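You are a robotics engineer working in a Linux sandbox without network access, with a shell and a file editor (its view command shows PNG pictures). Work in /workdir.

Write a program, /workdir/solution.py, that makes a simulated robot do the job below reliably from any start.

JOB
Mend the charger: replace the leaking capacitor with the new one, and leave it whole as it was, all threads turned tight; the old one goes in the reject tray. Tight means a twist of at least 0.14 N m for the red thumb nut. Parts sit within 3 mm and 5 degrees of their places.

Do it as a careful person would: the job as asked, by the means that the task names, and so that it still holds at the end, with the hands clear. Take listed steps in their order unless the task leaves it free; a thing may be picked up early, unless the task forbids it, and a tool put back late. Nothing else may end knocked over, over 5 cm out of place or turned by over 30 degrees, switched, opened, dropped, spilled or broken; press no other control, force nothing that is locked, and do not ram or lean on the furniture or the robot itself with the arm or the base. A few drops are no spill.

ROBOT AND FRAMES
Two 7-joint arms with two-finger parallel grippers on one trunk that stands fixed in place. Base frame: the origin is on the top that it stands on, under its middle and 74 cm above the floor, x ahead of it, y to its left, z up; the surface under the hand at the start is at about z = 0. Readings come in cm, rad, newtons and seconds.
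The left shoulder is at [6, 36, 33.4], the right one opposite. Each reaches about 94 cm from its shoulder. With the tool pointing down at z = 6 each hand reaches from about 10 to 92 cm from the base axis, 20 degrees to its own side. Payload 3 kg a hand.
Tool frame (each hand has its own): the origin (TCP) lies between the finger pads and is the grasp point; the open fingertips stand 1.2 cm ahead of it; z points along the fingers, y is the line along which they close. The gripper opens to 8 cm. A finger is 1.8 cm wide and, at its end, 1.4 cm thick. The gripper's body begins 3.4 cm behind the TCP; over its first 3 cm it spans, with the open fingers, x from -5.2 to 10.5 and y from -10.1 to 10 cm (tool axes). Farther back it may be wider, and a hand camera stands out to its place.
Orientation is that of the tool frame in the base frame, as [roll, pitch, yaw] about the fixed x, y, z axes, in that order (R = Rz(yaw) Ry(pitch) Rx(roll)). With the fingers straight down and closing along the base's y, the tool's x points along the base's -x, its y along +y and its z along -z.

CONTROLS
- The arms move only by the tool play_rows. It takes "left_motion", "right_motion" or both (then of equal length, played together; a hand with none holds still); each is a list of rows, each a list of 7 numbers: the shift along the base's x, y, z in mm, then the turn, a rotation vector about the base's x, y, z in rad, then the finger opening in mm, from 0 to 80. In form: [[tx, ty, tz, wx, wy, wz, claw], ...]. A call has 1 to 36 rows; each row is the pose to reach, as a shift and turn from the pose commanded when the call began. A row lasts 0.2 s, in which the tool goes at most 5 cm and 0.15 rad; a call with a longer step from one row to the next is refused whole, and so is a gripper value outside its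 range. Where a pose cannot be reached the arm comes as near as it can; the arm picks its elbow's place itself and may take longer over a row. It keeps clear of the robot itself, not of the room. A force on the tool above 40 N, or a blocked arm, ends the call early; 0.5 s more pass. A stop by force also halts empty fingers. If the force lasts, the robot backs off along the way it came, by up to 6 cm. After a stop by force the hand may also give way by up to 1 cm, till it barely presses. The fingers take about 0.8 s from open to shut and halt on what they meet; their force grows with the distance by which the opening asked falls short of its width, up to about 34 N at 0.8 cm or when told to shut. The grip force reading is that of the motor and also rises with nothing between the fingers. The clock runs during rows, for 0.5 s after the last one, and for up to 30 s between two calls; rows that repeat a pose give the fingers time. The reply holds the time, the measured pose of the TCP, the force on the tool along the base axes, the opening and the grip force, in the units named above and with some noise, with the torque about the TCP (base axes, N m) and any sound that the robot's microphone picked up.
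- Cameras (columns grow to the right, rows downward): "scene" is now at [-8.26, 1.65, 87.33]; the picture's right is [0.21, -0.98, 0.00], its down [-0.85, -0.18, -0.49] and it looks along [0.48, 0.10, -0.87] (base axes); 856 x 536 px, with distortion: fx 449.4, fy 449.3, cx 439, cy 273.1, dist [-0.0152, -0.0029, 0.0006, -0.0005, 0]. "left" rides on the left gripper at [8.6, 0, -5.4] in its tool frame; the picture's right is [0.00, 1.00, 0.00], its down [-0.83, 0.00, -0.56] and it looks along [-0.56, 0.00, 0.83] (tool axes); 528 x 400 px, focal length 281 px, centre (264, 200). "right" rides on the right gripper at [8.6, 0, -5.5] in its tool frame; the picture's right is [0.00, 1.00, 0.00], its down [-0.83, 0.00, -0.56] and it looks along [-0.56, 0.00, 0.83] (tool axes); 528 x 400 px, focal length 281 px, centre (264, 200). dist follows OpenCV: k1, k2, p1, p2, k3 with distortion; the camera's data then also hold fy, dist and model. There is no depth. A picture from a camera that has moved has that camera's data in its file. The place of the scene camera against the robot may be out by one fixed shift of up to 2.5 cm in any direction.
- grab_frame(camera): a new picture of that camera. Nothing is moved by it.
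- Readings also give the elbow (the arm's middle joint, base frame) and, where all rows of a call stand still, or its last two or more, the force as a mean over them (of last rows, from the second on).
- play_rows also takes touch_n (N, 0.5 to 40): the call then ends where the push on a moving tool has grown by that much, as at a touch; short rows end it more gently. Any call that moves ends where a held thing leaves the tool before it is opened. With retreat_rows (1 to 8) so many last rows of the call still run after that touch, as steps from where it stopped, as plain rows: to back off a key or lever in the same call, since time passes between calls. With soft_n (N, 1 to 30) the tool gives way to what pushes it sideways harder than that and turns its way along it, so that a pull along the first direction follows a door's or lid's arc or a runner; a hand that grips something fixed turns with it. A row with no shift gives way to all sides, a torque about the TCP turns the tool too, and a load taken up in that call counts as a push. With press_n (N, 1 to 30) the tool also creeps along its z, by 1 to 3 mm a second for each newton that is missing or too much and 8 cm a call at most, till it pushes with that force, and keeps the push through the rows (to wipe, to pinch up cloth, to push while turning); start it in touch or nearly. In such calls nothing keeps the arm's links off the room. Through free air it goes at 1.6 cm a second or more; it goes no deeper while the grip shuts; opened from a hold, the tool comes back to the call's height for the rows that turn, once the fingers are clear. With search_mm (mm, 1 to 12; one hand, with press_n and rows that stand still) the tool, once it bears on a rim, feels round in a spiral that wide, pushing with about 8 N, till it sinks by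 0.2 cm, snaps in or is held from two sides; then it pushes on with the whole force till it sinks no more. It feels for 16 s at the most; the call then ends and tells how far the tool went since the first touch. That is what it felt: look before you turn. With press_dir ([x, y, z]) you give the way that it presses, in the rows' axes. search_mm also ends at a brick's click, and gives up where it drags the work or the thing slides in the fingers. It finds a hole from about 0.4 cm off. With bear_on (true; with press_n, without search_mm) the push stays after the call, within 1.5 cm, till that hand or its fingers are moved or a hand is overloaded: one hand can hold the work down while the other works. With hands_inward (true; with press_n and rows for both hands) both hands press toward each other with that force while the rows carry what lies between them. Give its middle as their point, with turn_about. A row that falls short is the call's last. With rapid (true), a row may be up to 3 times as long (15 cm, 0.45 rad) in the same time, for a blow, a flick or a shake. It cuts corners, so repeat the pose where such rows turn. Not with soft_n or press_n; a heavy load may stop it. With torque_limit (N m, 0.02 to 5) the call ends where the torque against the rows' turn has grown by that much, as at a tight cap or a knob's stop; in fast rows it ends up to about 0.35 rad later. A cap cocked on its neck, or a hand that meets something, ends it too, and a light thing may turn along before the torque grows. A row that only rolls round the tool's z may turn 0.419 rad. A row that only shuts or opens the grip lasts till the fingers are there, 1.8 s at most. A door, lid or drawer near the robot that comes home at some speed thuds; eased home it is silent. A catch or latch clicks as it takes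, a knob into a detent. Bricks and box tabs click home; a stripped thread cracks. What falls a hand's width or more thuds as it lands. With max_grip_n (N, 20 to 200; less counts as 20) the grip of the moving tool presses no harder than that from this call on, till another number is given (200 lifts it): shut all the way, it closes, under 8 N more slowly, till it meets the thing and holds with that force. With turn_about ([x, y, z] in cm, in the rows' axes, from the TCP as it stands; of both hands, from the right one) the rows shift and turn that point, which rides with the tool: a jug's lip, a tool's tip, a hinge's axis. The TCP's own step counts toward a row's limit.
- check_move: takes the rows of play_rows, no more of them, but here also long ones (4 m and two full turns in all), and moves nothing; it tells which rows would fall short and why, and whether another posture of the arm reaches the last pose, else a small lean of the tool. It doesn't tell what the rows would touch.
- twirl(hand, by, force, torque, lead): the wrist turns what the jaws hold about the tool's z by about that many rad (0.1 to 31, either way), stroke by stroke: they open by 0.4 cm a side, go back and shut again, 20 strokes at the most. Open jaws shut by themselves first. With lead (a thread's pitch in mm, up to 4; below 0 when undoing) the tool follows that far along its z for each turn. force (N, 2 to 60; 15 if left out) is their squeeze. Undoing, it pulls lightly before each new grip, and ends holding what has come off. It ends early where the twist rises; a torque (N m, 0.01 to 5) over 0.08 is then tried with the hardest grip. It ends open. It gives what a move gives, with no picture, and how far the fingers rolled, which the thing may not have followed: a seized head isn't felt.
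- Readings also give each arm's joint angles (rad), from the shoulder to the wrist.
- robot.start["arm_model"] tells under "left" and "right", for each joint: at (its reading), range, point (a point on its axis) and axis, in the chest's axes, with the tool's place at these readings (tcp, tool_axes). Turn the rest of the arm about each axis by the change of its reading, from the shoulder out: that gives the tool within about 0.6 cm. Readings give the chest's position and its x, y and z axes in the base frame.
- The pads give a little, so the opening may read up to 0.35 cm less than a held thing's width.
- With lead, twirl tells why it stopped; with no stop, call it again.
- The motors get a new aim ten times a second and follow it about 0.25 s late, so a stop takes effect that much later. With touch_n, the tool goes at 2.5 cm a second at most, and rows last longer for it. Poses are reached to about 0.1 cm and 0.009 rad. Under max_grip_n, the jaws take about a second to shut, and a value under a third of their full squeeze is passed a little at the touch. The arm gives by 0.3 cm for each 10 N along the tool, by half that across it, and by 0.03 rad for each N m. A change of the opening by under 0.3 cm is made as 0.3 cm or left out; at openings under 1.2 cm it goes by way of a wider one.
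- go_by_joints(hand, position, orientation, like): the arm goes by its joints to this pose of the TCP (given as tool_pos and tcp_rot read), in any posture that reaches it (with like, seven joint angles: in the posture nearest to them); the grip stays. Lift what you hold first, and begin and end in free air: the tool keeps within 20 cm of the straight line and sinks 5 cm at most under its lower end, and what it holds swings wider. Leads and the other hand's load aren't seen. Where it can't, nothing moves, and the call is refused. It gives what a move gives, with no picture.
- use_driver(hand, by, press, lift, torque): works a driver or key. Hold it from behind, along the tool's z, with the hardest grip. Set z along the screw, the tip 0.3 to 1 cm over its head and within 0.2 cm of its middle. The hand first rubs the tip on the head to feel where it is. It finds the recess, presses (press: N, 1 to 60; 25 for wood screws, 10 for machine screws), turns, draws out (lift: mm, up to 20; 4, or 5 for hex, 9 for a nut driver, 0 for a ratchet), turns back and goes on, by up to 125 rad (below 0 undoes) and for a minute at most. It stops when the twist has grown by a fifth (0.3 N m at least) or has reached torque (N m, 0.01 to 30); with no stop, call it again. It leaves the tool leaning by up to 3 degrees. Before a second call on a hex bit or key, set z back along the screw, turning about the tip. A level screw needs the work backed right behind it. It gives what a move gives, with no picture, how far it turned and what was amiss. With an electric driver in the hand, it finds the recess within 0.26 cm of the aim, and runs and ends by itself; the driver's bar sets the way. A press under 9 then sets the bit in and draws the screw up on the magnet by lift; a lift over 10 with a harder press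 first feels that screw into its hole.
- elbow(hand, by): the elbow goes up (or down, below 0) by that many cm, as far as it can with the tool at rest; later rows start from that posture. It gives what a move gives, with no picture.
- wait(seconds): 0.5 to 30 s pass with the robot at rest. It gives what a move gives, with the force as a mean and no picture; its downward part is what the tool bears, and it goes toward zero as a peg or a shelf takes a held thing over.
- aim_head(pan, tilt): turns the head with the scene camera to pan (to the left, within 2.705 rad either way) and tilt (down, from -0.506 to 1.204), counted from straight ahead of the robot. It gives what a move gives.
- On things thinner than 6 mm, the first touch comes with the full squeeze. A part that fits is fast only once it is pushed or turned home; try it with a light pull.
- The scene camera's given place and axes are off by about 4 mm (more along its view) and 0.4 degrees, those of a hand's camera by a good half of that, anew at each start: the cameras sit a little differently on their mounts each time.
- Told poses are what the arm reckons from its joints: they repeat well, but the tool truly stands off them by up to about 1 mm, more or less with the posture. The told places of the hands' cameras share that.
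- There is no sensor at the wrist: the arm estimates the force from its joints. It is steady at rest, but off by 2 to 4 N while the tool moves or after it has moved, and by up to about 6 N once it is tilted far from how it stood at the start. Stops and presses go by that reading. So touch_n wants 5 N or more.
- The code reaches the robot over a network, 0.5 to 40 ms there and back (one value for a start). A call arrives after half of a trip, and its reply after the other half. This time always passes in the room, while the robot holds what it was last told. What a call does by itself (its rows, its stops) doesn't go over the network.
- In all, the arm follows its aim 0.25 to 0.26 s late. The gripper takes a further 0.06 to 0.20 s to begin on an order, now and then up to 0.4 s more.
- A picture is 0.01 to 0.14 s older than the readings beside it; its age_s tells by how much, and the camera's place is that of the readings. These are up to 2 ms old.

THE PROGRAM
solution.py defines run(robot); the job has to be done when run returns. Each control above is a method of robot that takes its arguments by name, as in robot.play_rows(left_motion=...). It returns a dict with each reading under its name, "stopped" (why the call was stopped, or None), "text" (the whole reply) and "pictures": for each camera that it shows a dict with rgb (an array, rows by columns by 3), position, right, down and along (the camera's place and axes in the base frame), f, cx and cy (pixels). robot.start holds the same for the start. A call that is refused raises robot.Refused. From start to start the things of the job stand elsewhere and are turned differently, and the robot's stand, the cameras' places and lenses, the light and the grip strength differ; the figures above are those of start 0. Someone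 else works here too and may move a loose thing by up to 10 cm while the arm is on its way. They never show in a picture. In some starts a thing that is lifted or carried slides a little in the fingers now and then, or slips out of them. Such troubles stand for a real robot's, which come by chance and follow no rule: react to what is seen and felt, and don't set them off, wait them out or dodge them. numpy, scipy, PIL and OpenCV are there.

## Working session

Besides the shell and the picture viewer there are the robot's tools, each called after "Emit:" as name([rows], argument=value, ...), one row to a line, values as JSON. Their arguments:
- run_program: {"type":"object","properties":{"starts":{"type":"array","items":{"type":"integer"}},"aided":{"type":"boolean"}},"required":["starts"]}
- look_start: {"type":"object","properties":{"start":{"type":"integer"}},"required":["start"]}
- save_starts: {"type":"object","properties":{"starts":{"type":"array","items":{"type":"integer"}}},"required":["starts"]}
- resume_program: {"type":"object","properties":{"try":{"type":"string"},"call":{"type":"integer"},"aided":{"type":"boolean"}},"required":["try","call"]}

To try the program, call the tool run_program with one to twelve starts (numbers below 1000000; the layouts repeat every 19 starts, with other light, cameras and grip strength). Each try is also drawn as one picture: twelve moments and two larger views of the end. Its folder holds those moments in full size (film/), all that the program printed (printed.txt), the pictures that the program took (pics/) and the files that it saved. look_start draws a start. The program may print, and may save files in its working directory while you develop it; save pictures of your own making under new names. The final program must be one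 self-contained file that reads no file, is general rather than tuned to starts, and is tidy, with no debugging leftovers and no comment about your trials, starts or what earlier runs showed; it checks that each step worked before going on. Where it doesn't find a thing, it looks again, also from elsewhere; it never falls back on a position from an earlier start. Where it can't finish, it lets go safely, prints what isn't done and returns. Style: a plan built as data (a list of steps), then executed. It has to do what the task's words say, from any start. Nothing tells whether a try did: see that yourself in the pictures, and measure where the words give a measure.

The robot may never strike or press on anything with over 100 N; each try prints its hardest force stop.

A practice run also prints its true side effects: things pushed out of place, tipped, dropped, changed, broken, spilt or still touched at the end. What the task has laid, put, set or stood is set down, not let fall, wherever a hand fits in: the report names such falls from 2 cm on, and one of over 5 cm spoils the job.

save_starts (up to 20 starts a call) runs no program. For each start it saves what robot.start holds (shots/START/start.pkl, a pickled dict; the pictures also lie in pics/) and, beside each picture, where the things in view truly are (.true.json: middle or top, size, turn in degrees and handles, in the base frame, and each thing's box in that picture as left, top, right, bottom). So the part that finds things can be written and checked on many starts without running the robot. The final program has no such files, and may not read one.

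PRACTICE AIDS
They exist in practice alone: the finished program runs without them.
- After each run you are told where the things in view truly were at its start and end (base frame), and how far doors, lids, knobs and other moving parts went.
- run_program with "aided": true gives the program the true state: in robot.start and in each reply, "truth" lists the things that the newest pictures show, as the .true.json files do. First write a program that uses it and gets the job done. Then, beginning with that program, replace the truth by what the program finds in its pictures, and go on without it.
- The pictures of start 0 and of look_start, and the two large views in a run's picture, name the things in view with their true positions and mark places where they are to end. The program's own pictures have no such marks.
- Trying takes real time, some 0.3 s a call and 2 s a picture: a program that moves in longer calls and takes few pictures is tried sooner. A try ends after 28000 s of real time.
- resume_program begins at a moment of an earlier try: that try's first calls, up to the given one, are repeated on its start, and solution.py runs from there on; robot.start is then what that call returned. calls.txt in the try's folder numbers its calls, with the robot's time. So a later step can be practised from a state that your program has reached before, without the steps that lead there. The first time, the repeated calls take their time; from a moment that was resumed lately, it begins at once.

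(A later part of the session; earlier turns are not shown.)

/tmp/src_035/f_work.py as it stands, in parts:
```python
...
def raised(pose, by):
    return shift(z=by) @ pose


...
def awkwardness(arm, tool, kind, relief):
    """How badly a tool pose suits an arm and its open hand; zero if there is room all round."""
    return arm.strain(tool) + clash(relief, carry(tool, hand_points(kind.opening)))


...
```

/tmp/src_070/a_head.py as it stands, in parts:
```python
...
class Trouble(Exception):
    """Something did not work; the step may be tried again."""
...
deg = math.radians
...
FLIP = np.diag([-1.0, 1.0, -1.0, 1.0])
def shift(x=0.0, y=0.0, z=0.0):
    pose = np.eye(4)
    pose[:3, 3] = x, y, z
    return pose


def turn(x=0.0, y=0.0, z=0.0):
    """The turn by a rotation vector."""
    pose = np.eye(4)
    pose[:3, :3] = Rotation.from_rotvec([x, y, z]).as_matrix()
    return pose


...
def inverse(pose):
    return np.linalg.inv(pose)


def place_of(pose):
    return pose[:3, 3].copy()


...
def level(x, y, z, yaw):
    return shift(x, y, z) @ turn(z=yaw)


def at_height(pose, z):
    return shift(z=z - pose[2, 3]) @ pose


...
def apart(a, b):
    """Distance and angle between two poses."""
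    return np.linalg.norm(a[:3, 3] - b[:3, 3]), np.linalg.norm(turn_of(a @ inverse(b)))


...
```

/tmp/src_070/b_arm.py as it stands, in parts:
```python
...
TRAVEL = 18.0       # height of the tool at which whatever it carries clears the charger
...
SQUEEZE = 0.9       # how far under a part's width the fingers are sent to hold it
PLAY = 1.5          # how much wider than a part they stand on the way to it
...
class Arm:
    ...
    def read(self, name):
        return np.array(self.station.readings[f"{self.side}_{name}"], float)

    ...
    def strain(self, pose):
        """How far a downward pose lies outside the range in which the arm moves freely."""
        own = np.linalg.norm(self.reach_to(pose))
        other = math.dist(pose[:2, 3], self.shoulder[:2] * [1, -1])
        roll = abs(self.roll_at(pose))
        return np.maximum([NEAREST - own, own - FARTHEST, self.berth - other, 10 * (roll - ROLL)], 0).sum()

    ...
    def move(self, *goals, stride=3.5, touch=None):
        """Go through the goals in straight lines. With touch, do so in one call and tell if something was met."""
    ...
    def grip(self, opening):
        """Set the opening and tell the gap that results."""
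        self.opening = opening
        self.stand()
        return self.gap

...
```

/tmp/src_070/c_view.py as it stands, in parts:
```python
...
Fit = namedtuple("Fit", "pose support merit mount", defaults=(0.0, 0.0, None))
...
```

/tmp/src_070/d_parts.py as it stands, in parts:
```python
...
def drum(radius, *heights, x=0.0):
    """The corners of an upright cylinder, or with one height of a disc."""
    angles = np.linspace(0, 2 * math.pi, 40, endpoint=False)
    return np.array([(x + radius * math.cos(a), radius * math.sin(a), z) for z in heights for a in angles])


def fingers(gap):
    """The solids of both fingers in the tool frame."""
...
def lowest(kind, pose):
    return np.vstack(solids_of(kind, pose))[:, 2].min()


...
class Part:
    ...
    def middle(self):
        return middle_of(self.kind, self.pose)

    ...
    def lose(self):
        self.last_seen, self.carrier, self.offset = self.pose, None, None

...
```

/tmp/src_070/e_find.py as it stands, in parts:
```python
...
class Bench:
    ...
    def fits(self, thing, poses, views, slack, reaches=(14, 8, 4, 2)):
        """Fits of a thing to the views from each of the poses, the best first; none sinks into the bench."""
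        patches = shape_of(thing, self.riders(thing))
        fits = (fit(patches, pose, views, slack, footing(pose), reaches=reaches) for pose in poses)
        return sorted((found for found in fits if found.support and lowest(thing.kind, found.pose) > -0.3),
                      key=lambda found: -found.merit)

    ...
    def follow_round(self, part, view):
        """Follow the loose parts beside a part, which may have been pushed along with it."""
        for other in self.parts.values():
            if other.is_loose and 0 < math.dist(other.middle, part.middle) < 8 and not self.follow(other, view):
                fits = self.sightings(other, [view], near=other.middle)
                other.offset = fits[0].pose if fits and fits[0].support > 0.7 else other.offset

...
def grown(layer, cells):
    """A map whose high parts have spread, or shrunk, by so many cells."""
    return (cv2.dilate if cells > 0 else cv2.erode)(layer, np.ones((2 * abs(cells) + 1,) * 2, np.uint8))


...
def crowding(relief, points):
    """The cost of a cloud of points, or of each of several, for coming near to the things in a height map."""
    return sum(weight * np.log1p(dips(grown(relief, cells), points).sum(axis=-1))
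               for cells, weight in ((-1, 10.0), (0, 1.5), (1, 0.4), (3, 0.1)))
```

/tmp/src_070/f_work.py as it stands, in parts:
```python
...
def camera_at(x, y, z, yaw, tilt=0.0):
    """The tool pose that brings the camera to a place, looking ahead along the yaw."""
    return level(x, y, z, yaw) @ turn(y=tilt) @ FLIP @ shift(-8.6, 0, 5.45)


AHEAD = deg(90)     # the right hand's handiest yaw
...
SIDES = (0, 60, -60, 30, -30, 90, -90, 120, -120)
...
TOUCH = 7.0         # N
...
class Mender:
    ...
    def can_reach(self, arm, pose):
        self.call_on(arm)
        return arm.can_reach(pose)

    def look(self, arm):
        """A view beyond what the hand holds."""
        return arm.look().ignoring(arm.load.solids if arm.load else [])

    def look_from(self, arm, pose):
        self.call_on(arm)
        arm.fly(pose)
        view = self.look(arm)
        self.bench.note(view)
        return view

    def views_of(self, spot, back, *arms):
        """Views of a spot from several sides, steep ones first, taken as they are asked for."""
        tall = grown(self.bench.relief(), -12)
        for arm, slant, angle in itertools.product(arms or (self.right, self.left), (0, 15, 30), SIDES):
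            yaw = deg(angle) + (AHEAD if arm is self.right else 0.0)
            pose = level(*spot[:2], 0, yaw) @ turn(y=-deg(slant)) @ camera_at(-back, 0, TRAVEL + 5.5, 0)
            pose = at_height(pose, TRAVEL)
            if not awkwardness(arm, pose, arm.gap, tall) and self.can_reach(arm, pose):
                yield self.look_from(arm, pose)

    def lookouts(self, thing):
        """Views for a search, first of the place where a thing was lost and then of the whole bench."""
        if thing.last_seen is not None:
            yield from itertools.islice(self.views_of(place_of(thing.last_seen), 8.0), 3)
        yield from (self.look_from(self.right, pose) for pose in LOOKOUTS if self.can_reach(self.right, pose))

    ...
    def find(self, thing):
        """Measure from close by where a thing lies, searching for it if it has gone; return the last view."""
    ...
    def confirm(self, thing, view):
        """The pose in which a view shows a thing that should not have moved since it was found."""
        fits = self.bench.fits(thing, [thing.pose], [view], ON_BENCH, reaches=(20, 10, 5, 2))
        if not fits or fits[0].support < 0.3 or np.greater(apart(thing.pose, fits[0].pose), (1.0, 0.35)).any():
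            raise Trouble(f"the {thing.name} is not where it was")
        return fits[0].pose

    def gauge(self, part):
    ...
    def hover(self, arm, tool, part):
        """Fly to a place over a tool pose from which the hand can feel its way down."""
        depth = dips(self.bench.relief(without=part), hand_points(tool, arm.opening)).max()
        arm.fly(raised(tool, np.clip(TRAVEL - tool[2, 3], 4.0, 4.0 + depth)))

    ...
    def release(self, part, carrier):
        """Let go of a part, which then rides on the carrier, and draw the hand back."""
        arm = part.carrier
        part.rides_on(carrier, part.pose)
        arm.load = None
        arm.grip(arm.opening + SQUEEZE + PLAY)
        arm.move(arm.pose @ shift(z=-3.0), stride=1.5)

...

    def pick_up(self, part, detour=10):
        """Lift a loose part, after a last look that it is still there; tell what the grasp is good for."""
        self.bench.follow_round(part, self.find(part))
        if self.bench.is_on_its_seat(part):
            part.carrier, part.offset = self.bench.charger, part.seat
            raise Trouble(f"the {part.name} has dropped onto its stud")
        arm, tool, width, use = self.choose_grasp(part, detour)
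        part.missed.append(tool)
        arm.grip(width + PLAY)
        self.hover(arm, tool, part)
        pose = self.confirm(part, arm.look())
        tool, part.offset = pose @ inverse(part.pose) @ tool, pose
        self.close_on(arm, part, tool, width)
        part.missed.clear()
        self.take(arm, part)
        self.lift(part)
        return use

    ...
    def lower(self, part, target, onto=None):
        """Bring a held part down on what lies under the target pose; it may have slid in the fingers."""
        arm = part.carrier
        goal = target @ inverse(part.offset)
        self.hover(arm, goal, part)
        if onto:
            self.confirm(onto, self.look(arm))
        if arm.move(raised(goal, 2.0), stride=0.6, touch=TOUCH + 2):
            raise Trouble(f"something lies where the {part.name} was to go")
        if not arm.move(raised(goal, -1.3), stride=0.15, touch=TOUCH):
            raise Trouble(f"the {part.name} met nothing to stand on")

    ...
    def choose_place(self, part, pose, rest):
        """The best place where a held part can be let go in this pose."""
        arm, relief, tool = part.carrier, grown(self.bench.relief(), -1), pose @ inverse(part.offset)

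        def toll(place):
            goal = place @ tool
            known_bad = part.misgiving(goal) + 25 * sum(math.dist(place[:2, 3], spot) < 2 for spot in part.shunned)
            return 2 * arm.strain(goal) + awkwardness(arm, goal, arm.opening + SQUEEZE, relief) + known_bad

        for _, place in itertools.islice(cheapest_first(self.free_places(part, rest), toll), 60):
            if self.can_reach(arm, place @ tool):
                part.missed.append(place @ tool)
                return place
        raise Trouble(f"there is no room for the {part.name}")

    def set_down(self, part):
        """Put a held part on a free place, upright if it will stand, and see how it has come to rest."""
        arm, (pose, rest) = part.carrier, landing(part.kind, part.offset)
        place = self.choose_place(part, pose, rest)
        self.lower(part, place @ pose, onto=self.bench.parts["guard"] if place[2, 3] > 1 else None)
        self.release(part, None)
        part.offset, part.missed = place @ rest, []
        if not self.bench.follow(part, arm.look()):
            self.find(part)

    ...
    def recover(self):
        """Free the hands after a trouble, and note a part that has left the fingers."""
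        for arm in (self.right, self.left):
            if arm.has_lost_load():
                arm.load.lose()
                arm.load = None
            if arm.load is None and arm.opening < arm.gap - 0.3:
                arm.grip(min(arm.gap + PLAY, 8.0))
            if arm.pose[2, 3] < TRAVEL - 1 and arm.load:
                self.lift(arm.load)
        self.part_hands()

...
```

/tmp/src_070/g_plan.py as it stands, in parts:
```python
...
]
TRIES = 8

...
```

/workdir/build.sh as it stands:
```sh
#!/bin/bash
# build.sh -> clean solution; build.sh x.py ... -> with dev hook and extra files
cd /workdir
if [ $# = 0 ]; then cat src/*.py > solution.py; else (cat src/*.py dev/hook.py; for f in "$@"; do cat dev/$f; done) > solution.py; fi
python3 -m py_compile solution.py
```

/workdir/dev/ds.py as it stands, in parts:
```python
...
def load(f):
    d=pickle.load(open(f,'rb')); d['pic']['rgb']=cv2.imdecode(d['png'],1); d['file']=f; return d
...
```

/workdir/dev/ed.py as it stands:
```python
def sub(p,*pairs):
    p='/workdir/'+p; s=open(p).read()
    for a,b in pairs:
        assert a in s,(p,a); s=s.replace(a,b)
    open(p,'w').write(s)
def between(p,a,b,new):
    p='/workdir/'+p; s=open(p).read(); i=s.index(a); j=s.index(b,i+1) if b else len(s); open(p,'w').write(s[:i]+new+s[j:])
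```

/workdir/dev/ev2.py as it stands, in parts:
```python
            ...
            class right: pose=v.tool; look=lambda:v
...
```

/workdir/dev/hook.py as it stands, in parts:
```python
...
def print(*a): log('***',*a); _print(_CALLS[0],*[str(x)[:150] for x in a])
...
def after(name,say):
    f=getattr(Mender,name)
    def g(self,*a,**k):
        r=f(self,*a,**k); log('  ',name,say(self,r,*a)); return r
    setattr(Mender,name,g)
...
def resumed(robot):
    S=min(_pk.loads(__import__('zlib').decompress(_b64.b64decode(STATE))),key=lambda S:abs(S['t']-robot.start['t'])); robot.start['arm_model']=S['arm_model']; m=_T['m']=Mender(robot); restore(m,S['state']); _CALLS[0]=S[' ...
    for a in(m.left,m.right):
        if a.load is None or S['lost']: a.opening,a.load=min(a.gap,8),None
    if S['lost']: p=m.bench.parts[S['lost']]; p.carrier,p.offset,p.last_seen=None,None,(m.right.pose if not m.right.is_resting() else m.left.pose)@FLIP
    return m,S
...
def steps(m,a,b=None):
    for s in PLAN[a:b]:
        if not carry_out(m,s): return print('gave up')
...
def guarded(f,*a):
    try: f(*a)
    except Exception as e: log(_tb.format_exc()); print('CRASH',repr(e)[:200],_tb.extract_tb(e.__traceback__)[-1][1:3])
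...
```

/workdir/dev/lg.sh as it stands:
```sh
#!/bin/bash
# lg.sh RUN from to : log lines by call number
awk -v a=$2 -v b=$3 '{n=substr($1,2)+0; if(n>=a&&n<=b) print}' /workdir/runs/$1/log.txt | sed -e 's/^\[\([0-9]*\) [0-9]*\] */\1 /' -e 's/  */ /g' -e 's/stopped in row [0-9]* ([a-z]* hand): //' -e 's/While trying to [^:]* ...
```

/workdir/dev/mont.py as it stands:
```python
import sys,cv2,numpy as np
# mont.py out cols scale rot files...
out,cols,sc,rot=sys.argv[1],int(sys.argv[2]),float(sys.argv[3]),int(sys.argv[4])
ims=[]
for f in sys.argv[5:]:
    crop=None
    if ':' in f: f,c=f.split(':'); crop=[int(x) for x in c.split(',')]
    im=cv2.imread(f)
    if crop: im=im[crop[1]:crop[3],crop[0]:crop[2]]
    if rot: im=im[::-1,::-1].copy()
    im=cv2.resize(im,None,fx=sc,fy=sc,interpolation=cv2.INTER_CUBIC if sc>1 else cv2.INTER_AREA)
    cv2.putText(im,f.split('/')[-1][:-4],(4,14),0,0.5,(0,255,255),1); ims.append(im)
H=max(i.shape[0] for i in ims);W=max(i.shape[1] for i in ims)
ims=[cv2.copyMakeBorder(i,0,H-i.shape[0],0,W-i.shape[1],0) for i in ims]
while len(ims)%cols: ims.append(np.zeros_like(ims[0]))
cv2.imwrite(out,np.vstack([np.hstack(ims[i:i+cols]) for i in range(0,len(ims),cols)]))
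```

```bash
cd /workdir; cat > /tmp/e1.py <<'EOF'
exec(open('/workdir/dev/ed.py').read())
W='src/f_work.py'
between(W,'    def views_of(','    def lookouts(','''    def views_of(self, spot, back, *arms):
        """Views of a spot from several sides, steep ones first and cramped ones last, taken as they are asked for."""
        tall, offers = grown(self.bench.relief(), -12), []
        for arm, slant, angle in itertools.product(arms or (self.right, self.left), (0, 15, 30), SIDES):
            yaw = deg(angle) + (AHEAD if arm is self.right else 0.0)
            pose = level(*spot[:2], 0, yaw) @ turn(y=-deg(slant)) @ camera_at(-back, 0, TRAVEL + 5.5, 0)
            offers.append((arm, at_height(pose, TRAVEL)))
        for arm, pose in sorted(offers, key=lambda offer: math.ceil(offer[0].strain(offer[1]))):
            if awkwardness(arm, pose, arm.gap, tall) <= min(arm.strain(pose), 4) and self.can_reach(arm, pose):
                yield self.look_from(arm, pose)

''')
sub(W,('''        if not fits or fits[0].support < 0.3 or np.greater(apart(thing.pose, fits[0].pose), (1.0, 0.35)).any():
            raise Trouble(f"the {thing.name} is not where it was")
        return fits[0].pose
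''','''        found = fits[0] if fits else Fit(thing.pose)
        distance, angle = apart(thing.pose, found.pose)
        if found.support < 0.3 + 0.4 * distance or distance > 1.0 or angle > 0.35:
            raise Trouble(f"the {thing.name} is not where it was")
        return found.pose
'''),
('''        arm.load = None
        arm.grip(arm.opening + SQUEEZE + PLAY)
''','''        arm.load, part.missed = None, []
        arm.grip(arm.opening + SQUEEZE + PLAY)
'''),
('''    def pick_up(self, part, detour=10):
''','''    def draw_out(self, part):
        """Draw a part that the fingers do not get round toward the open mat, under their shut tips."""
        relief, foot = self.bench.relief(without=part), lowest(part.kind, part.pose)
        top = shift(*part.middle[:2], np.vstack(part.solids)[:, 2].max() + 1.2)
        around = np.vstack([drum(radius, foot) for radius in (1, 2, 3, 4)]) + [*part.middle[:2], 0]
        ways = [(crowding(relief, around + way), shift(*way)) for way in drum(2.5, 0)[::2]]
        tools = [top @ turn(z=deg(yaw)) @ FLIP for yaw in range(0, 360, 15)]
        offers = [(cost + 3 * sum(awkwardness(arm, pose, -PLAY, relief) for pose in (tool, way @ tool)), arm, tool, way)
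                  for cost, way in ways for tool in tools for arm in (self.right, self.left)]
        for _, arm, tool, way in sorted(offers, key=lambda offer: offer[0] + 5 * (offer[1] is self.left))[:40]:
            if self.can_reach(arm, tool):
                opening = arm.opening
                arm.grip(0.0)
                self.hover(arm, tool, part)
                arm.move(raised(tool, -0.6), stride=0.2, touch=TOUCH)
                if arm.pose[2, 3] < tool[2, 3] + 0.4:
                    pressing = raised(arm.pose, -0.15)
                    arm.move(pressing, way @ pressing, stride=0.3, touch=2 * TOUCH)
                arm.move(raised(arm.pose, 4.0), stride=0.6)
                arm.grip(opening)
                return

    def pick_up(self, part, detour=10):
'''),
('''        self.bench.follow_round(part, self.find(part))
        if self.bench.is_on_its_seat''','''        self.bench.follow_round(part, self.find(part))
        if len(part.missed) % 3 == 2 and lowest(part.kind, part.pose) < 2:
            self.draw_out(part)
            self.find(part)
        if self.bench.is_on_its_seat'''),
('''        """Bring a held part down on what lies under the target pose; it may have slid in the fingers."""
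        arm = part.carrier
        goal = target @ inverse(part.offset)
''','''        """Bring a held part down on what lies under the target pose; it may have slid in the fingers.

        If it touches early at place after place, it has swung in the fingers and hangs that much lower.
        """
        arm, goal = part.carrier, target @ inverse(part.offset)
        part.missed.append(goal)
'''),
('''            raise Trouble(f"something lies where the {part.name} was to go")
        if not arm.move''','''            if len(part.missed) < 3:
                raise Trouble(f"something lies where the {part.name} was to go")
        elif not arm.move'''),
('''                part.missed.append(place @ tool)
''',''),
('''        part.offset, part.missed = place @ rest, []
''','''        part.offset = place @ rest
'''),
('''                arm.load.lose()
                arm.load = None
''','''                arm.load.lose()
                arm.load.missed, arm.load = [], None
'''),
)
sub('src/g_plan.py',('TRIES = 8','TRIES = 14'))
EOF
python3 /tmp/e1.py; cat > dev/wed.py <<'EOF'
after('draw_out',lambda m,r,p:'%s'%place_of(m.right.pose))
def _w(robot):
    m,S=resumed(robot); P=m.bench.parts; m.right.look()
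    P['first nut'].offset=level(12.3,-4.8,0,deg(90)); n=P['second nut']; n.offset=None; n.last_seen=shift(27,4,10)
    m.bench.tray.offset=m.bench.tray.offset; m.recover(); steps(m,17)
def run(robot): guarded(_w,robot)
EOF
./build.sh st229.py wed.py
```

```text
(no output)
```

Emit:
resume_program(try="runs/071_start229", call=531, aided=true)

```text
start 229: the program ran to its end; ended at 1888 s after 511 calls; force stops 2, the hardest at 40 N; side effects: none; picture: runs/075_start229/film.png
truly, at the start (base frame, cm): regulator board middle [22.8, 15.0, 7.9], turned -90.0 degrees; slotted guard middle [22.8, 15.0, 9.5], turned -90.0 degrees; new capacitor middle [12.3, 9.3, 1.5], turned 173.0 degrees; red thumb nut middle [22.8, 20.8, 10.9], turned -90.0 degrees; red thumb nut middle [22.8, 9.2, 10.9], turned -90.0 degrees; leaking capacitor middle [22.8, 15.0, 4.2], turned -90.0 degrees; reject tray top [34.2, -1.0, 0.4], turned 89.0 degrees; charger leaflet middle [51.0, 14.0, 13.3], turned -89.0 degrees; reject tray middle [34.2, -1.0, 1.4], turned -91.0 degrees; charger middle [26.0, 15.0, 5.6], turned -90.0 degrees
truly, at the end (base frame, cm): regulator board middle [22.7, 15.1, 7.9], turned -90.0 degrees; slotted guard middle [22.7, 15.0, 9.4], turned -91.0 degrees; new capacitor middle [22.7, 15.0, 4.2], turned 90.0 degrees; red thumb nut middle [22.7, 20.8, 10.9], turned 54.0 degrees; red thumb nut middle [22.7, 9.2, 10.9], turned 56.0 degrees; leaking capacitor middle [33.7, -0.7, 1.9], turned -84.0 degrees; reject tray top [34.5, -1.1, 0.4], turned 88.0 degrees; wiring chart middle [54.9, -48.0, 13.3], turned -90.0 degrees; red plug middle [26.3, -26.2, 0.7], turned -20.0 degrees
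507 While trying to turn the second thumb nut tight: the fingers met something on their way to the second nut.
521 While trying to turn the second thumb nut tight: the fingers met something on their way to the second nut.
624 While trying to turn the second thumb nut tight: the second nut slipped out of the fingers.
670 While trying to turn the second thumb nut tight: go_by_joints was refused: it found no way there; nothing moved.
802 While trying to turn the first thumb nut tight: the fingers met something on their way to the first nut.
817 While trying to turn the first thumb nut tight: the right hand was stopped: stopped in row 2 (right hand): the arm was blocked (arm near the robot's b
832 While trying to turn the first thumb nut tight: the right hand was stopped: stopped in row 7 (right hand): the arm was blocked (arm near the robot's b
```

```bash
cd /workdir/dev; ./lg.sh 075_start229 0 2000 210 | grep -v "twirl\|confirm\|find charger"
```

```text
485 STEP 17 turn the second thumb nut tight j [ 0.1 0.1 1. -0.3]
501 examine second nut at [28. 3. 1.] s0.71/m33/t90/z-0.1 s0.69/m32/t90/z-0.1 s0.79/m32/t97/z-0.2 n18 2s [27.52 2.72 1. ] yaw-86.1 tilt90.0 err[ 0.02 -0.08 0. ] true -177.0/90
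501 find second nut [27.52 2.72 1. ] yaw-86.1 tilt90.0 err[ 0.02 -0.08 0. ] true -177.0/90
502 choose_grasp right move it w2.1 [27.5 3. 1.6] yaw94 lean-25 awk20.7
507 play_rows z4.27 F [-1.8, 1.0, -0.6] gap 3.56 TOUCH 
507 *** the fingers met something on their way to the second nut.
515 find second nut [27.53 2.74 1. ] yaw-87.4 tilt90.0 err[ 0.03 -0.06 0. ] true -177.0/90
516 choose_grasp right move it w2.1 [27.6 1.2 1.6] yaw93 lean-25 awk23.4
521 play_rows z4.30 F [-2.1, 2.2, 1.0] gap 3.54 TOUCH 
521 *** the fingers met something on their way to the second nut.
529 find second nut [27.55 2.78 1. ] yaw-87.0 tilt90.0 err[ 0.05 -0.02 0. ] true -177.0/90
534 play_rows z3.29 F [0.3, 2.7, 0.0] gap 0.0 TOUCH 
537 draw_out [25.53 1.25 7.1 ]
539 elbow z7.10 F [-1.4, 1.1, -3.0] gap 3.59 right hand OOR: row 1 
558 examine second nut at [27. 0. 1.] s0.93/m78/t180/z-0.0 s0.93/m78/t180/z-0.0 s0.92/m62/t178/z0.0 n17 2s [27.11 0.28 0.68] yaw7.0 tilt180.0 err[ 0.01 -0.02 -0.02] true 154.0/180
558 find second nut [27.11 0.28 0.68] yaw7.0 tilt180.0 err[ 0.01 -0.02 -0.02] true 154.0/180
559 choose_grasp right move it w2.1 [27.1 0.3 1.7] yaw-23 lean25 awk0.8
568 take hold[-0.17 -0. 0.33] rot[164.2 43.4 36.4] gap2.08
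570 choose_place [ 29.9 -11.2 1.9] yaw165 lean-25 tilt130 rest90
574 play_rows z1.98 F [-0.6, 0.7, 0.6] gap 2.08 TOUCH 
583 elbow z17.99 F [0.8, 1.0, -1.8] gap 3.56 right hand OOR: row 1 
598 examine second nut at [ 28. -11. 1.] s0.94/m78/t180/z-0.0 s0.89/m72/t180/z-0.0 s0.96/m65/t177/z-0.1 n17 2s [ 28.21 -10.87 0.68] yaw29.7 tilt180.0 err[ 0.01 -0.07 -0.02] true -24.0/180
598 find second nut [ 28.21 -10.87 0.68] yaw29.7 tilt180.0 err[ 0.01 -0.07 -0.02] true -24.0/180
598 set_down second nut s0.74 [ 28.21 -10.87 0.68] yaw29.7 tilt180.0 err[ 0.01 -0.07 -0.02] true -24.0/180
602 find second nut [ 28.18 -10.84 0.68] yaw29.7 tilt180.0 err[-0.02 -0.04 -0.02] true -24.0/180
611 choose_grasp left move it w2.1 [ 28.2 -10.8 1.7] yaw-60 lean-25 awk0.0
619 take hold[0.16 0. 0.34] rot[-113.6 -113.5 25. ] gap2.08
621 choose_place [ 24. -14.1 1.6] yaw-90 lean45 tilt110 rest90
622 elbow z3.71 F [-0.8, 0.0, 1.6] gap 1.16 left hand OOR: row 1 
624 play_rows z3.69 F [-0.9, 0.8, 1.2] gap 1.16 the held thing left the tool 
624 *** the second nut slipped out of the fingers.
625 elbow z3.70 F [-1.0, 2.2, 2.0] gap 1.16 left hand OOR: row 1 
649 examine second nut at [ 28. -11. 1.] s0.96/m82/t180/z-0.0 s0.93/m78/t180/z-0.0 s0.95/m65/t176/z0.0 n18 2s [ 28.15 -10.73 0.68] yaw0.1 tilt180.0 err[-0.05 -0.03 -0.02] true -35.0/180
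649 find second nut [ 28.15 -10.73 0.68] yaw0.1 tilt180.0 err[-0.05 -0.03 -0.02] true -35.0/180
658 choose_grasp left move it w2.1 [ 28.1 -10.7 1.7] yaw0 lean-25 awk0.0
666 take hold[0.12 0. 0.3 ] rot[-175.7 -0.1 38.9] gap2.05
668 elbow z3.75 F [-3.2, 1.4, 0.3] gap 2.05 left hand OOR: row 1 
670 *** go_by_joints was refused: it found no way there; nothing moved.
671 elbow z36.58 F [-1.2, -0.2, 0.2] gap 2.05 left hand OOR: row 1 | the left forearm leant on something, up to 129 N | hardest press of base, trunk or arm so far: 121 N | stops so far: 1 | stopped (left hand):
674 go_by_joints z33.20 F [-0.8, 2.4, -0.7] gap 2.05 hardest press of base, trunk or arm so far: 121 N | stops so far: 2, the hardest at 40 N | stopped (left hand): the force on the tool passed its limit at 40 
675 choose_place [ 24. -14. 1.6] yaw-90 lean45 tilt110 rest90
676 elbow z33.19 F [-3.3, 2.2, -1.3] gap 2.05 left hand OOR: row 1 | hardest press of base, trunk or arm so far: 121 N | stops so far: 2, the hardest at 40 N 
680 play_rows z1.67 F [-3.6, -1.0, 1.3] gap 1.97 hardest press of base, trunk or arm so far: 121 N | stops so far: 2, the hardest at 40 N | TOUCH 
684 elbow z3.79 F [-4.9, 0.6, 0.2] gap 3.56 left hand OOR: row 1 | hardest press of base, trunk or arm so far: 121 N | stops so far: 2, the hardest at 40 N 
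703 find second nut [ 24.1 -13.46 1. ] yaw90.1 tilt90.0 err[-0. -0.06 0. ] true -179.0/90
703 set_down second nut s0.43 [ 24.1 -13.46 1. ] yaw90.1 tilt90.0 err[-0. -0.06 0. ] true -179.0/90
711 find second nut [ 24.06 -13.45 1. ] yaw90.5 tilt90.0 err[-0.04 -0.05 0. ] true -179.0/90
712 choose_grasp right move it w2.1 [ 24.1 -13.2 1.7] yaw91 lean45 awk0.0
720 take hold[ 0.13 -0. 1.1 ] rot[-0. 45.4 -0.1] gap1.97
722 choose_place [25.6 -9.2 1.3] yaw165 lean-25 tilt20 rest0
726 play_rows z1.49 F [0.3, 2.0, -1.1] gap 1.97 hardest press of base, trunk or arm so far: 121 N | stops so far: 2, the hardest at 40 N | TOUCH 
729 set_down second nut s0.63 [25.31 -9.07 0.67] yaw165.6 err[-0.09 -0.07 -0.03] true -169.0/0
733 find second nut [25.39 -9.06 0.67] yaw165.7 err[-0.01 -0.06 -0.03] true -169.0/0
734 choose_grasp right fit it w2.1 [25.4 -9.1 1.7] yaw166 lean-0 awk0.0
742 take hold[-0.03 0. 1.68] rot[-0. 0.1 -0.1] gap1.97
746 gauge hold[-0.03 0.03 1.74] rot[-0. 0. 0.] s0.41 [22.86 20.67 13.89] yaw103.9 tilt0.2 err[-0.04 0.07 -0.11] true 126.0/0
749 play_rows z12.40 F [-5.2, 0.9, -1.3] gap 1.97 hardest press of base, trunk or arm so far: 121 N | stops so far: 2, the hardest at 40 N | TOUCH 
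749 slide_home second nut left 0.43 F[-5.2 0.9 -1.3]
787 wring 0.30 0.18/2.08 0.15/2.08 0.16/2.08 -0.01/2.08 -0.10/2.05 -0.15/2.00 -0.07/1.97 0.10/1.97 0.12/1.97 0.18/1.97 0.33/1.97 0.28/1.97 0.32/1.97 0.21/2.02 0.18/2.05 0.15/2.08 idle 0.01
788 STEP 18 turn the first thumb nut tight j [ 1.1 0.4 0.2 -0.5]
796 find first nut [12.33 -4.84 0.68] yaw90.4 err[ 0.03 -0.04 -0.02] true -172.0/0
797 choose_grasp right fit it w2.1 [12.3 -4.8 1.8] yaw150 lean-0 awk0.0
802 play_rows z2.41 F [1.4, 1.6, -1.2] gap 3.59 hardest press of base, trunk or arm so far: 121 N | stops so far: 2, the hardest at 40 N | TOUCH 
802 *** the fingers met something on their way to the first nut.
810 find first nut [12.33 -4.85 0.67] yaw90.5 err[ 0.03 -0.05 -0.03] true -172.0/0
811 choose_grasp right fit it w2.1 [12.3 -4.9 1.7] yaw-179 lean-0 awk0.0
817 play_rows z2.03 F [-1.5, 3.9, -3.6] gap 3.59 hardest press of base, trunk or arm so far: 121 N | stops so far: 3, the hardest at 40 N | the arm was blocked (arm near the robot's body) 
817 *** the right hand was stopped: the arm was blocked (arm near the robot's body); the commanded pose is now the measured one.
825 find first nut [12.31 -4.85 0.67] yaw90.6 err[ 0.01 -0.05 -0.03] true -172.0/0
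830 play_rows z2.63 F [-0.2, 0.7, -1.4] gap 0.0 hardest press of base, trunk or arm so far: 121 N | stops so far: 3, the hardest at 40 N | TOUCH 
832 play_rows z5.66 F [-1.4, 2.5, -3.0] gap 0.0 hardest press of base, trunk or arm so far: 121 N | stops so far: 4, the hardest at 40 N | the arm was blocked (arm near the robot's body) 
832 *** the right hand was stopped: the arm was blocked (arm near the robot's body); the commanded pose is now the measured one.
842 elbow z18.06 F [-0.3, 2.8, -2.5] gap 0.0 right hand OOR: row 1 | hardest press of base, trunk or arm so far: 121 N | stops so far: 4, the hardest at 40 N 
857 examine first nut at [11. -7. 1.] s0.62/m45/t180/z-0.0 s0.76/m44/t0/z-0.0 s0.76/m44/t0/z-0.0 n18 1s [10.54 -6.78 0.68] yaw7.4 tilt180.0 err[-0.36 -0.08 -0.02] true -172.0/0
857 find first nut [10.54 -6.78 0.68] yaw7.4 tilt180.0 err[-0.36 -0.08 -0.02] true -172.0/0
858 elbow z18.04 F [0.7, 2.2, -2.8] gap 0.0 right hand OOR: row 1 | hardest press of base, trunk or arm so far: 121 N | stops so far: 4, the hardest at 40 N 
872 play_rows z2.58 F [-1.8, 1.0, 0.5] gap 0.0 hardest press of base, trunk or arm so far: 121 N | stops so far: 4, the hardest at 40 N | TOUCH 
873 play_rows z2.58 F [-1.8, -0.8, 1.4] gap 0.0 hardest press of base, trunk or arm so far: 121 N | stops so far: 5, the hardest at 40 N | the force on the tool passed its limit at 40 N (the readings are from a
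875 draw_out [ 35.12 -56.34 29.02]
904 examine first nut at [10. -8. 1.] s0.79/m46/t0/z-0.0 s0.78/m45/t0/z-0.0 s0.71/m42/t57/z-0.1 n18 2s [10.51 -8.13 0.68] yaw0.3 err[ 0.01 -0.03 -0.02] true -172.0/0
904 find first nut [10.51 -8.13 0.68] yaw0.3 err[ 0.01 -0.03 -0.02] true -172.0/0
914 choose_grasp right move it w2.1 [10.5 -8.1 1.8] yaw-180 lean-25 awk0.1
921 take hold[ 0.69 -0. 1.53] rot[ -39.3 0. -175.5] gap2.08
923 choose_place [24. -0. 1.7] yaw90 lean-25 tilt0 rest0
927 play_rows z1.67 F [-1.2, 1.8, -1.7] gap 2.08 hardest press of base, trunk or arm so far: 121 N | stops so far: 5, the hardest at 40 N | TOUCH 
930 set_down first nut s0.69 [24.01 -0.12 0.68] yaw89.7 err[ 0.01 -0.02 -0.02] true 97.0/0
934 find first nut [23.92 -0.15 0.68] yaw89.9 err[-0.08 -0.05 -0.02] true 97.0/0
935 choose_grasp right fit it w2.1 [23.9 -0.1 1.8] yaw90 lean-0 awk0.0
943 take hold[-0.02 0. 1.79] rot[ 0. 0. -0.2] gap2.08
947 gauge hold[-0.02 -0.01 1.72] rot[-0. -0. -0.] s0.46 [22.72 9.35 14.06] yaw89.0 tilt0.2 err[ 0.02 -0.05 0.06] true 96.0/0
950 play_rows z12.99 F [-1.3, 2.6, -0.9] gap 2.08 hardest press of base, trunk or arm so far: 121 N | stops so far: 5, the hardest at 40 N | TOUCH 
950 slide_home first nut left 1.04 F[-1.3 2.6 -0.9]
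951 play_rows z12.51 F [-0.4, 3.4, 1.8] gap 1.97 the right tool went since the first touch: [0.0, -0.01, -0.01] | hardest press of base, trunk or arm so far: 121 N | stops so far: 5, the hardest at 40 N | it sa
952 play_rows z12.51 F [-0.3, 3.4, 1.6] gap 1.97 hardest press of base, trunk or arm so far: 121 N | stops so far: 5, the hardest at 40 N | TOUCH 
952 slide_home first nut left 0.56 F[-0.3 3.4 1.6]
988 wring 0.37 -0.17/2.02 -0.26/2.00 0.09/1.97 0.10/1.97 0.07/1.97 0.18/1.97 0.33/1.97 0.24/1.97 0.43/1.97 0.32/2.00 0.20/2.05 0.20/2.08 0.13/2.08 -0.05/2.08 0.01/2.08 -0.15/2.05 idle -0.04
989 STEP 19 take the hands away j [ 0.6 0.2 0.6 -0.2]
```

```bash
cd /workdir; grep -E "^\[67[01] " runs/075_start229/log.txt | cut -c1-700; awk '$1>=603 && $1<=700' runs/075_start229/joints.txt | sed 's/\[[^]]*\] \[[^]]*\] //' | cut -c1-90; grep -l "leant" runs/*/log.txt; grep -h "leant" runs/*/log.txt | cut -c1-200 | head -20
```

```text
[670 1199] *** While trying to turn the second thumb nut tight: go_by_joints was refused: it found no way there; nothing moved.
[671 1202]    elbow z36.58 F [-1.2, -0.2, 0.2] gap 2.05 left hand out of reach, approached as far as the arm can: row 1 | the left forearm leant on something, up to 129 N | hardest press of base, trunk or arm so far: 121 N | stops so far: 1 | stopped (left hand): the arm was blocked (forearm on something outside) 
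604 play_ [-26.  74.  29.] [-2.2 -0.1 -0.1  2.3 -0.   0.9  0. ]
605 go_by [-26.  74.  29.] [-2.2 -0.1 -0.1  2.3 -0.   0.9  0. ]
606 go_by [-26.  74.  29.] [-2.2 -0.1 -0.1  2.3 -0.   0.9  0. ]
607 play_ [-26.  74.  29.] [-2.2 -0.1 -0.1  2.3 -0.   0.9  0. ]
608 play_ [-17.  63.  29.] [-2.2 -0.6 -0.1  2.7 -0.1  1.   0. ]
609 go_by [21. 68. 29.] [-1.1 -0.6 -0.   2.7 -0.   1.   0. ]
610 go_by [42. 36. 29.] [-0.  -0.6  0.   2.7  0.   1.  -0. ]
612 play_ [42. 36. 29.] [-0.  -0.6  0.   2.7  0.   1.  -0. ]
614 play_ [ 28. -11.   6.] [ 0.8  0.5  0.2  2.2 -2.   0.   1.9]
616 play_ [ 28. -11.   2.] [ 0.5  0.7  0.5  2.2 -2.1  0.2  1.8]
617 play_ [ 28. -11.   2.] [ 0.5  0.7  0.5  2.2 -2.1  0.2  1.8]
618 play_ [ 28. -11.   2.] [ 0.5  0.7  0.5  2.2 -2.1  0.2  1.8]
619 play_ [ 28. -11.   2.] [ 0.5  0.7  0.5  2.2 -2.1  0.2  1.8]
620 play_ [ 28. -11.   4.] [ 0.5  0.6  0.5  2.2 -2.   0.2  1.7]
622 elbow [ 28. -11.   4.] [ 0.7  0.6  0.3  2.2 -2.1  0.1  1.9]
624 play_ [ 28. -11.   4.] [ 0.7  0.6  0.3  2.2 -2.1  0.1  1.9]
625 elbow [ 28. -11.   4.] [ 0.7  0.6  0.3  2.2 -2.1  0.1  1.9]
627 play_ [42. 36. 29.] [-0.3 -0.6  0.3  2.7  0.2  1.  -0.2]
628 go_by [41. 36. 29.] [-0.  -0.6  0.   2.7  0.   1.  -0. ]
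629 go_by [21. 68. 29.] [-1.1 -0.6 -0.   2.7 -0.   1.   0. ]
630 go_by [-17.  63.  29.] [-2.2 -0.6 -0.   2.7 -0.   1.   0. ]
631 play_ [-26.  74.  29.] [-2.2 -0.1 -0.1  2.3 -0.   0.9  0. ]
632 play_ [-26.  74.  29.] [-2.2 -0.1 -0.1  2.3 -0.   0.9  0. ]
633 go_by [-26.  74.  29.] [-2.2 -0.1 -0.1  2.3 -0.   0.9  0. ]
636 play_ [-26.  74.  29.] [-2.2 -0.1 -0.1  2.3 -0.   0.9  0. ]
640 play_ [-26.  74.  29.] [-2.2 -0.1 -0.1  2.3 -0.   0.9  0. ]
644 play_ [-26.  74.  29.] [-2.2 -0.1 -0.1  2.3 -0.   0.9  0. ]
648 play_ [-26.  74.  29.] [-2.2 -0.1 -0.1  2.3 -0.   0.9  0. ]
651 play_ [-26.  74.  29.] [-2.2 -0.1 -0.1  2.3 -0.   0.9  0. ]
652 go_by [-26.  74.  29.] [-2.2 -0.1 -0.1  2.3 -0.   0.9  0. ]
653 go_by [-26.  74.  29.] [-2.2 -0.1 -0.1  2.3 -0.   0.9  0. ]
654 play_ [-26.  74.  29.] [-2.2 -0.1 -0.1  2.3 -0.   0.9  0. ]
655 play_ [-17.  63.  29.] [-2.2 -0.6 -0.1  2.7 -0.   1.   0. ]
656 go_by [21. 68. 29.] [-1.1 -0.6 -0.   2.7 -0.   1.   0. ]
657 go_by [41. 36. 29.] [-0.  -0.6  0.   2.7  0.   1.  -0. ]
659 play_ [41. 36. 29.] [-0.  -0.6  0.   2.7  0.   1.  -0. ]
661 play_ [ 28. -11.   6.] [-1.  -0.7  2.3  2.4  0.1  0.2  1.3]
663 play_ [ 28. -11.   2.] [-1.1 -0.7  2.4  2.4  0.2  0.1  1.3]
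664 play_ [ 28. -11.   2.] [-1.1 -0.7  2.4  2.4  0.2  0.1  1.3]
665 play_ [ 28. -11.   2.] [-1.1 -0.7  2.4  2.4  0.2  0.1  1.3]
666 play_ [ 28. -11.   2.] [-1.1 -0.7  2.4  2.4  0.2  0.1  1.3]
667 play_ [ 28. -11.   4.] [-1.1 -0.7  2.4  2.4  0.1  0.1  1.3]
668 elbow [ 28. -11.   4.] [-1.4 -0.6  2.6  2.4 -0.6  0.2  1.9]
670 play_ [56. 23. 37.] [-1.3  0.8  1.9  2.  -0.8  1.4  0.6]
671 elbow [56. 22. 37.] [-1.3  0.7  1.8  2.1 -0.7  1.4  0.5]
673 play_ [56. 23. 37.] [-1.3  0.7  1.8  2.1 -0.7  1.4  0.5]
674 go_by [58. 19. 33.] [-1.2  0.6  1.7  2.  -0.6  1.2  0.2]
676 elbow [58. 19. 33.] [-1.2  0.2  1.6  2.1 -0.3  1.1 -0.1]
678 play_ [ 24. -14.   7.] [ 0.5  1.3  1.2  1.5 -1.1  2.   0.3]
679 play_ [ 24. -14.   4.] [ 0.5  1.4  1.2  1.5 -1.1  2.   0.3]
680 play_ [ 24. -14.   2.] [ 0.5  1.4  1.1  1.5 -1.1  1.9  0.3]
681 play_ [ 24. -14.   2.] [ 0.5  1.4  1.1  1.5 -1.1  1.9  0.3]
682 play_ [ 24. -16.   4.] [ 0.6  1.4  1.2  1.4 -1.1  2.   0.3]
684 elbow [ 24. -16.   4.] [ 0.9  1.   0.5  1.4 -0.5  1.6  0. ]
688 play_ [34. 21. 29.] [ 0.  -0.7  0.5  2.8  0.4  1.1  0.2]
689 play_ [42. 36. 29.] [-0.2 -0.6  0.2  2.7  0.1  1.  -0.1]
690 go_by [41. 36. 29.] [-0.  -0.6  0.   2.7  0.   1.  -0. ]
691 go_by [21. 68. 29.] [-1.1 -0.6 -0.   2.7 -0.   1.   0. ]
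692 go_by [-17.  63.  29.] [-2.2 -0.6 -0.1  2.7 -0.   1.   0. ]
693 play_ [-26.  74.  29.] [-2.2 -0.1 -0.1  2.3 -0.   0.9  0. ]
694 play_ [-26.  74.  29.] [-2.2 -0.1 -0.1  2.3 -0.   0.9  0. ]
695 go_by [-26.  74.  29.] [-2.2 -0.1 -0.1  2.3 -0.   0.9  0. ]
698 play_ [-26.  74.  29.] [-2.2 -0.1 -0.1  2.3 -0.   0.9  0. ]
runs/075_start229/log.txt
[671 1202]    elbow z36.58 F [-1.2, -0.2, 0.2] gap 2.05 left hand out of reach, approached as far as the arm can: row 1 | the left forearm leant on something, up to 129 N | hardest press of base, trun
```

View /workdir/runs/075_start229/film.png

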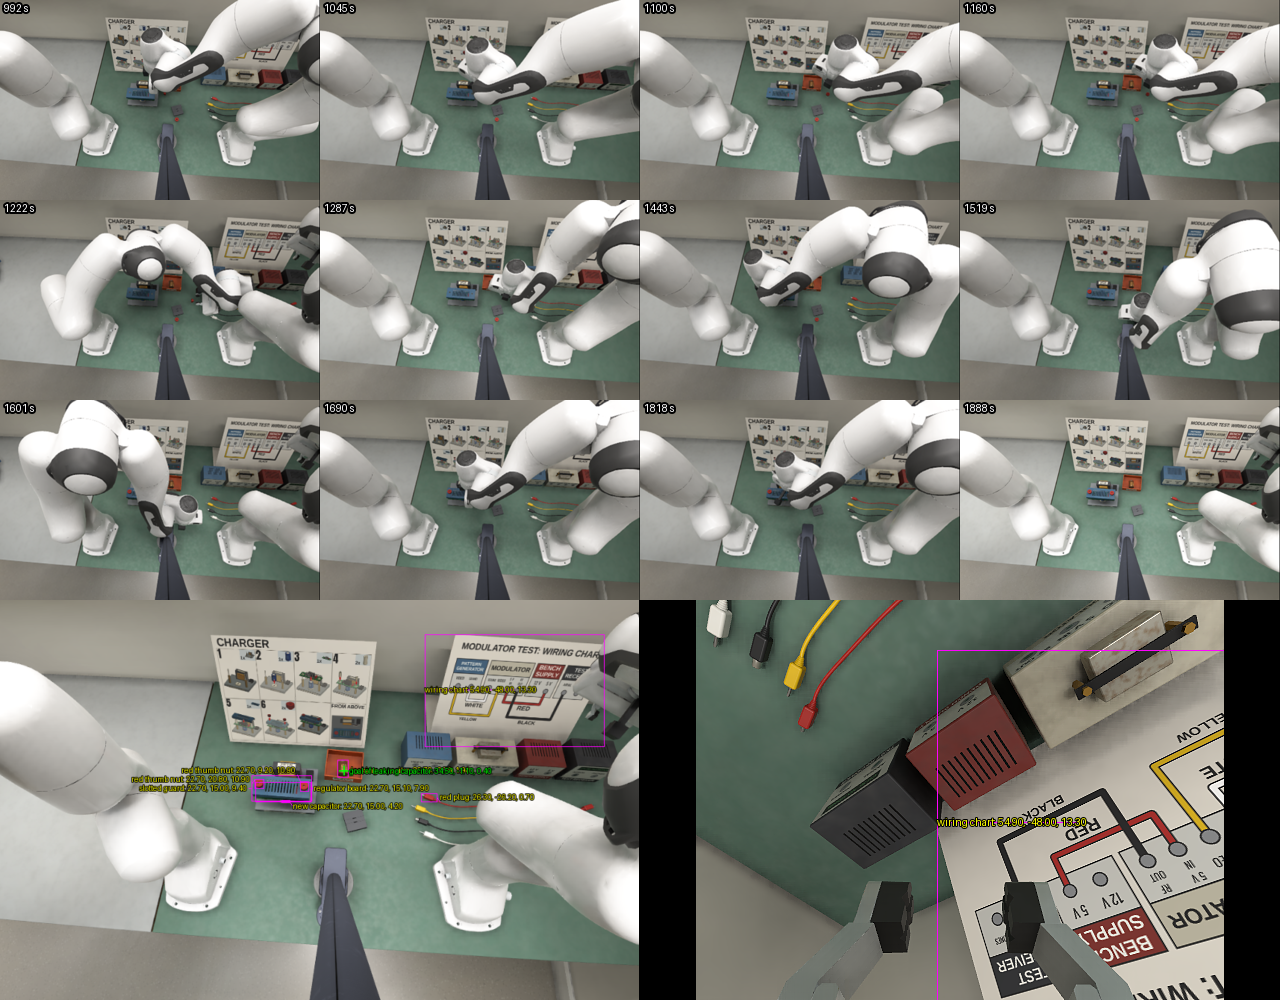

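```bash
cd /workdir; cat > dev/see.py <<'EOF'
def _s(robot):
    r=robot.wait(seconds=0.5); print(r['left_elbow'],r['left_tool_pos'],r['left_joint angles'])
    for pan,tilt in ((0.9,0.3),(1.5,0.3),(0.3,0.3),(0.9,-0.2)):
        robot.aim_head(pan=pan,tilt=tilt); robot.grab_frame(camera='scene')
def run(robot): guarded(_s,robot)
EOF
./build.sh see.py
```

```text
(no output)
```

Emit:
resume_program(try="runs/075_start229", call=717, aided=true)

```text
start 229: the program ran to its end; ended at 1202 s after 9 calls; force stops 0; side effects: none; picture: runs/076_start229/film.png
truly, at the start (base frame, cm): regulator board middle [22.8, 15.0, 7.9], turned -90.0 degrees; slotted guard middle [22.8, 15.0, 9.5], turned -90.0 degrees; new capacitor middle [12.3, 9.3, 1.5], turned 173.0 degrees; red thumb nut middle [22.8, 20.8, 10.9], turned -90.0 degrees; red thumb nut middle [22.8, 9.2, 10.9], turned -90.0 degrees; leaking capacitor middle [22.8, 15.0, 4.2], turned -90.0 degrees; reject tray top [34.2, -1.0, 0.4], turned 89.0 degrees; charger leaflet middle [51.0, 14.0, 13.3], turned -89.0 degrees; reject tray middle [34.2, -1.0, 1.4], turned -91.0 degrees; charger middle [26.0, 15.0, 5.6], turned -90.0 degrees
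truly, at the end (base frame, cm): wiring chart middle [54.9, -48.0, 13.3], turned -90.0 degrees
0 [23.59, 27.3, 59.51] [39.39, 8.98, 37.37] [0.354, 0.396, 0.255, 1.573, 0.202, 2.351, 0.545]
```

```bash
cd /workdir; grep -n "elbow" runs/075_start229/calls.txt | sed -n 1,14p; head -3 runs/075_start229/calls.txt; ls runs/076*/pics
```

```text
54:54 64.6 s elbow
62:62 77.7 s elbow
151:151 518.0 s elbow
314:314 727.0 s elbow
327:327 750.1 s elbow
432:432 891.9 s elbow
483:483 951.5 s elbow
586:586 1040.1 s elbow
630:630 1091.1 s elbow
669:669 1133.1 s elbow
672:672 1134.3 s elbow
715:715 1193.1 s elbow
718:718 1201.9 s elbow
723:723 1205.7 s elbow
1 0.1 s check_move
2 1.8 s play_rows
3 2.7 s go_by_joints
763_scene.json
763_scene.png
765_scene.json
765_scene.png
767_scene.json
767_scene.png
769_scene.json
769_scene.png
```

```bash
cd /workdir/runs/076_start229/pics; python3 ../../../dev/mont.py /tmp/m.png 2 0.85 0 76*_scene.png; for f in 76*.json; do cut -c1-230 $f; echo; done; sed -n '712,724p' ../../075_start229/calls.txt
```

```text
{"position": [-8.68, 9.31, 95.16], "right": [0.7847, -0.6199, 0.0003], "down": [-0.1822, -0.2311, -0.9557], "along": [0.5925, 0.7499, -0.2944], "f": 416.9, "cx": 439.0, "cy": 273.1, "fy": 416.8, "dist": [-0.0152, -0.0029, 0.0006, 

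{"position": [-15.17, 11.83, 95.16], "right": [0.9974, -0.0723, 0.0003], "down": [-0.021, -0.2937, -0.9557], "along": [0.0692, 0.9532, -0.2944], "f": 416.9, "cx": 439.0, "cy": 273.1, "fy": 416.8, "dist": [-0.0152, -0.0029, 0.0006,

{"position": [-4.72, 3.53, 95.16], "right": [0.2973, -0.9548, 0.0002], "down": [-0.2808, -0.0877, -0.9558], "along": [0.9126, 0.2841, -0.2941], "f": 416.9, "cx": 439.0, "cy": 273.1, "fy": 416.8, "dist": [-0.0152, -0.0029, 0.0006, 

{"position": [-9.27, 8.55, 100.96], "right": [0.7841, -0.6206, 0.0003], "down": [0.1238, 0.156, -0.98], "along": [0.6081, 0.7685, 0.1991], "f": 416.9, "cx": 439.0, "cy": 273.1, "fy": 416.8, "dist": [-0.0152, -0.0029, 0.0006, -0.00

712 1188.5 s play_rows
713 1189.8 s play_rows
714 1190.7 s play_rows
715 1193.1 s elbow
716 1193.2 s check_move
717 1198.7 s play_rows
718 1201.9 s elbow
719 1201.9 s check_move
720 1202.8 s play_rows
721 1204.5 s go_by_joints
722 1204.5 s check_move
723 1205.7 s elbow
724 1205.8 s check_move
```

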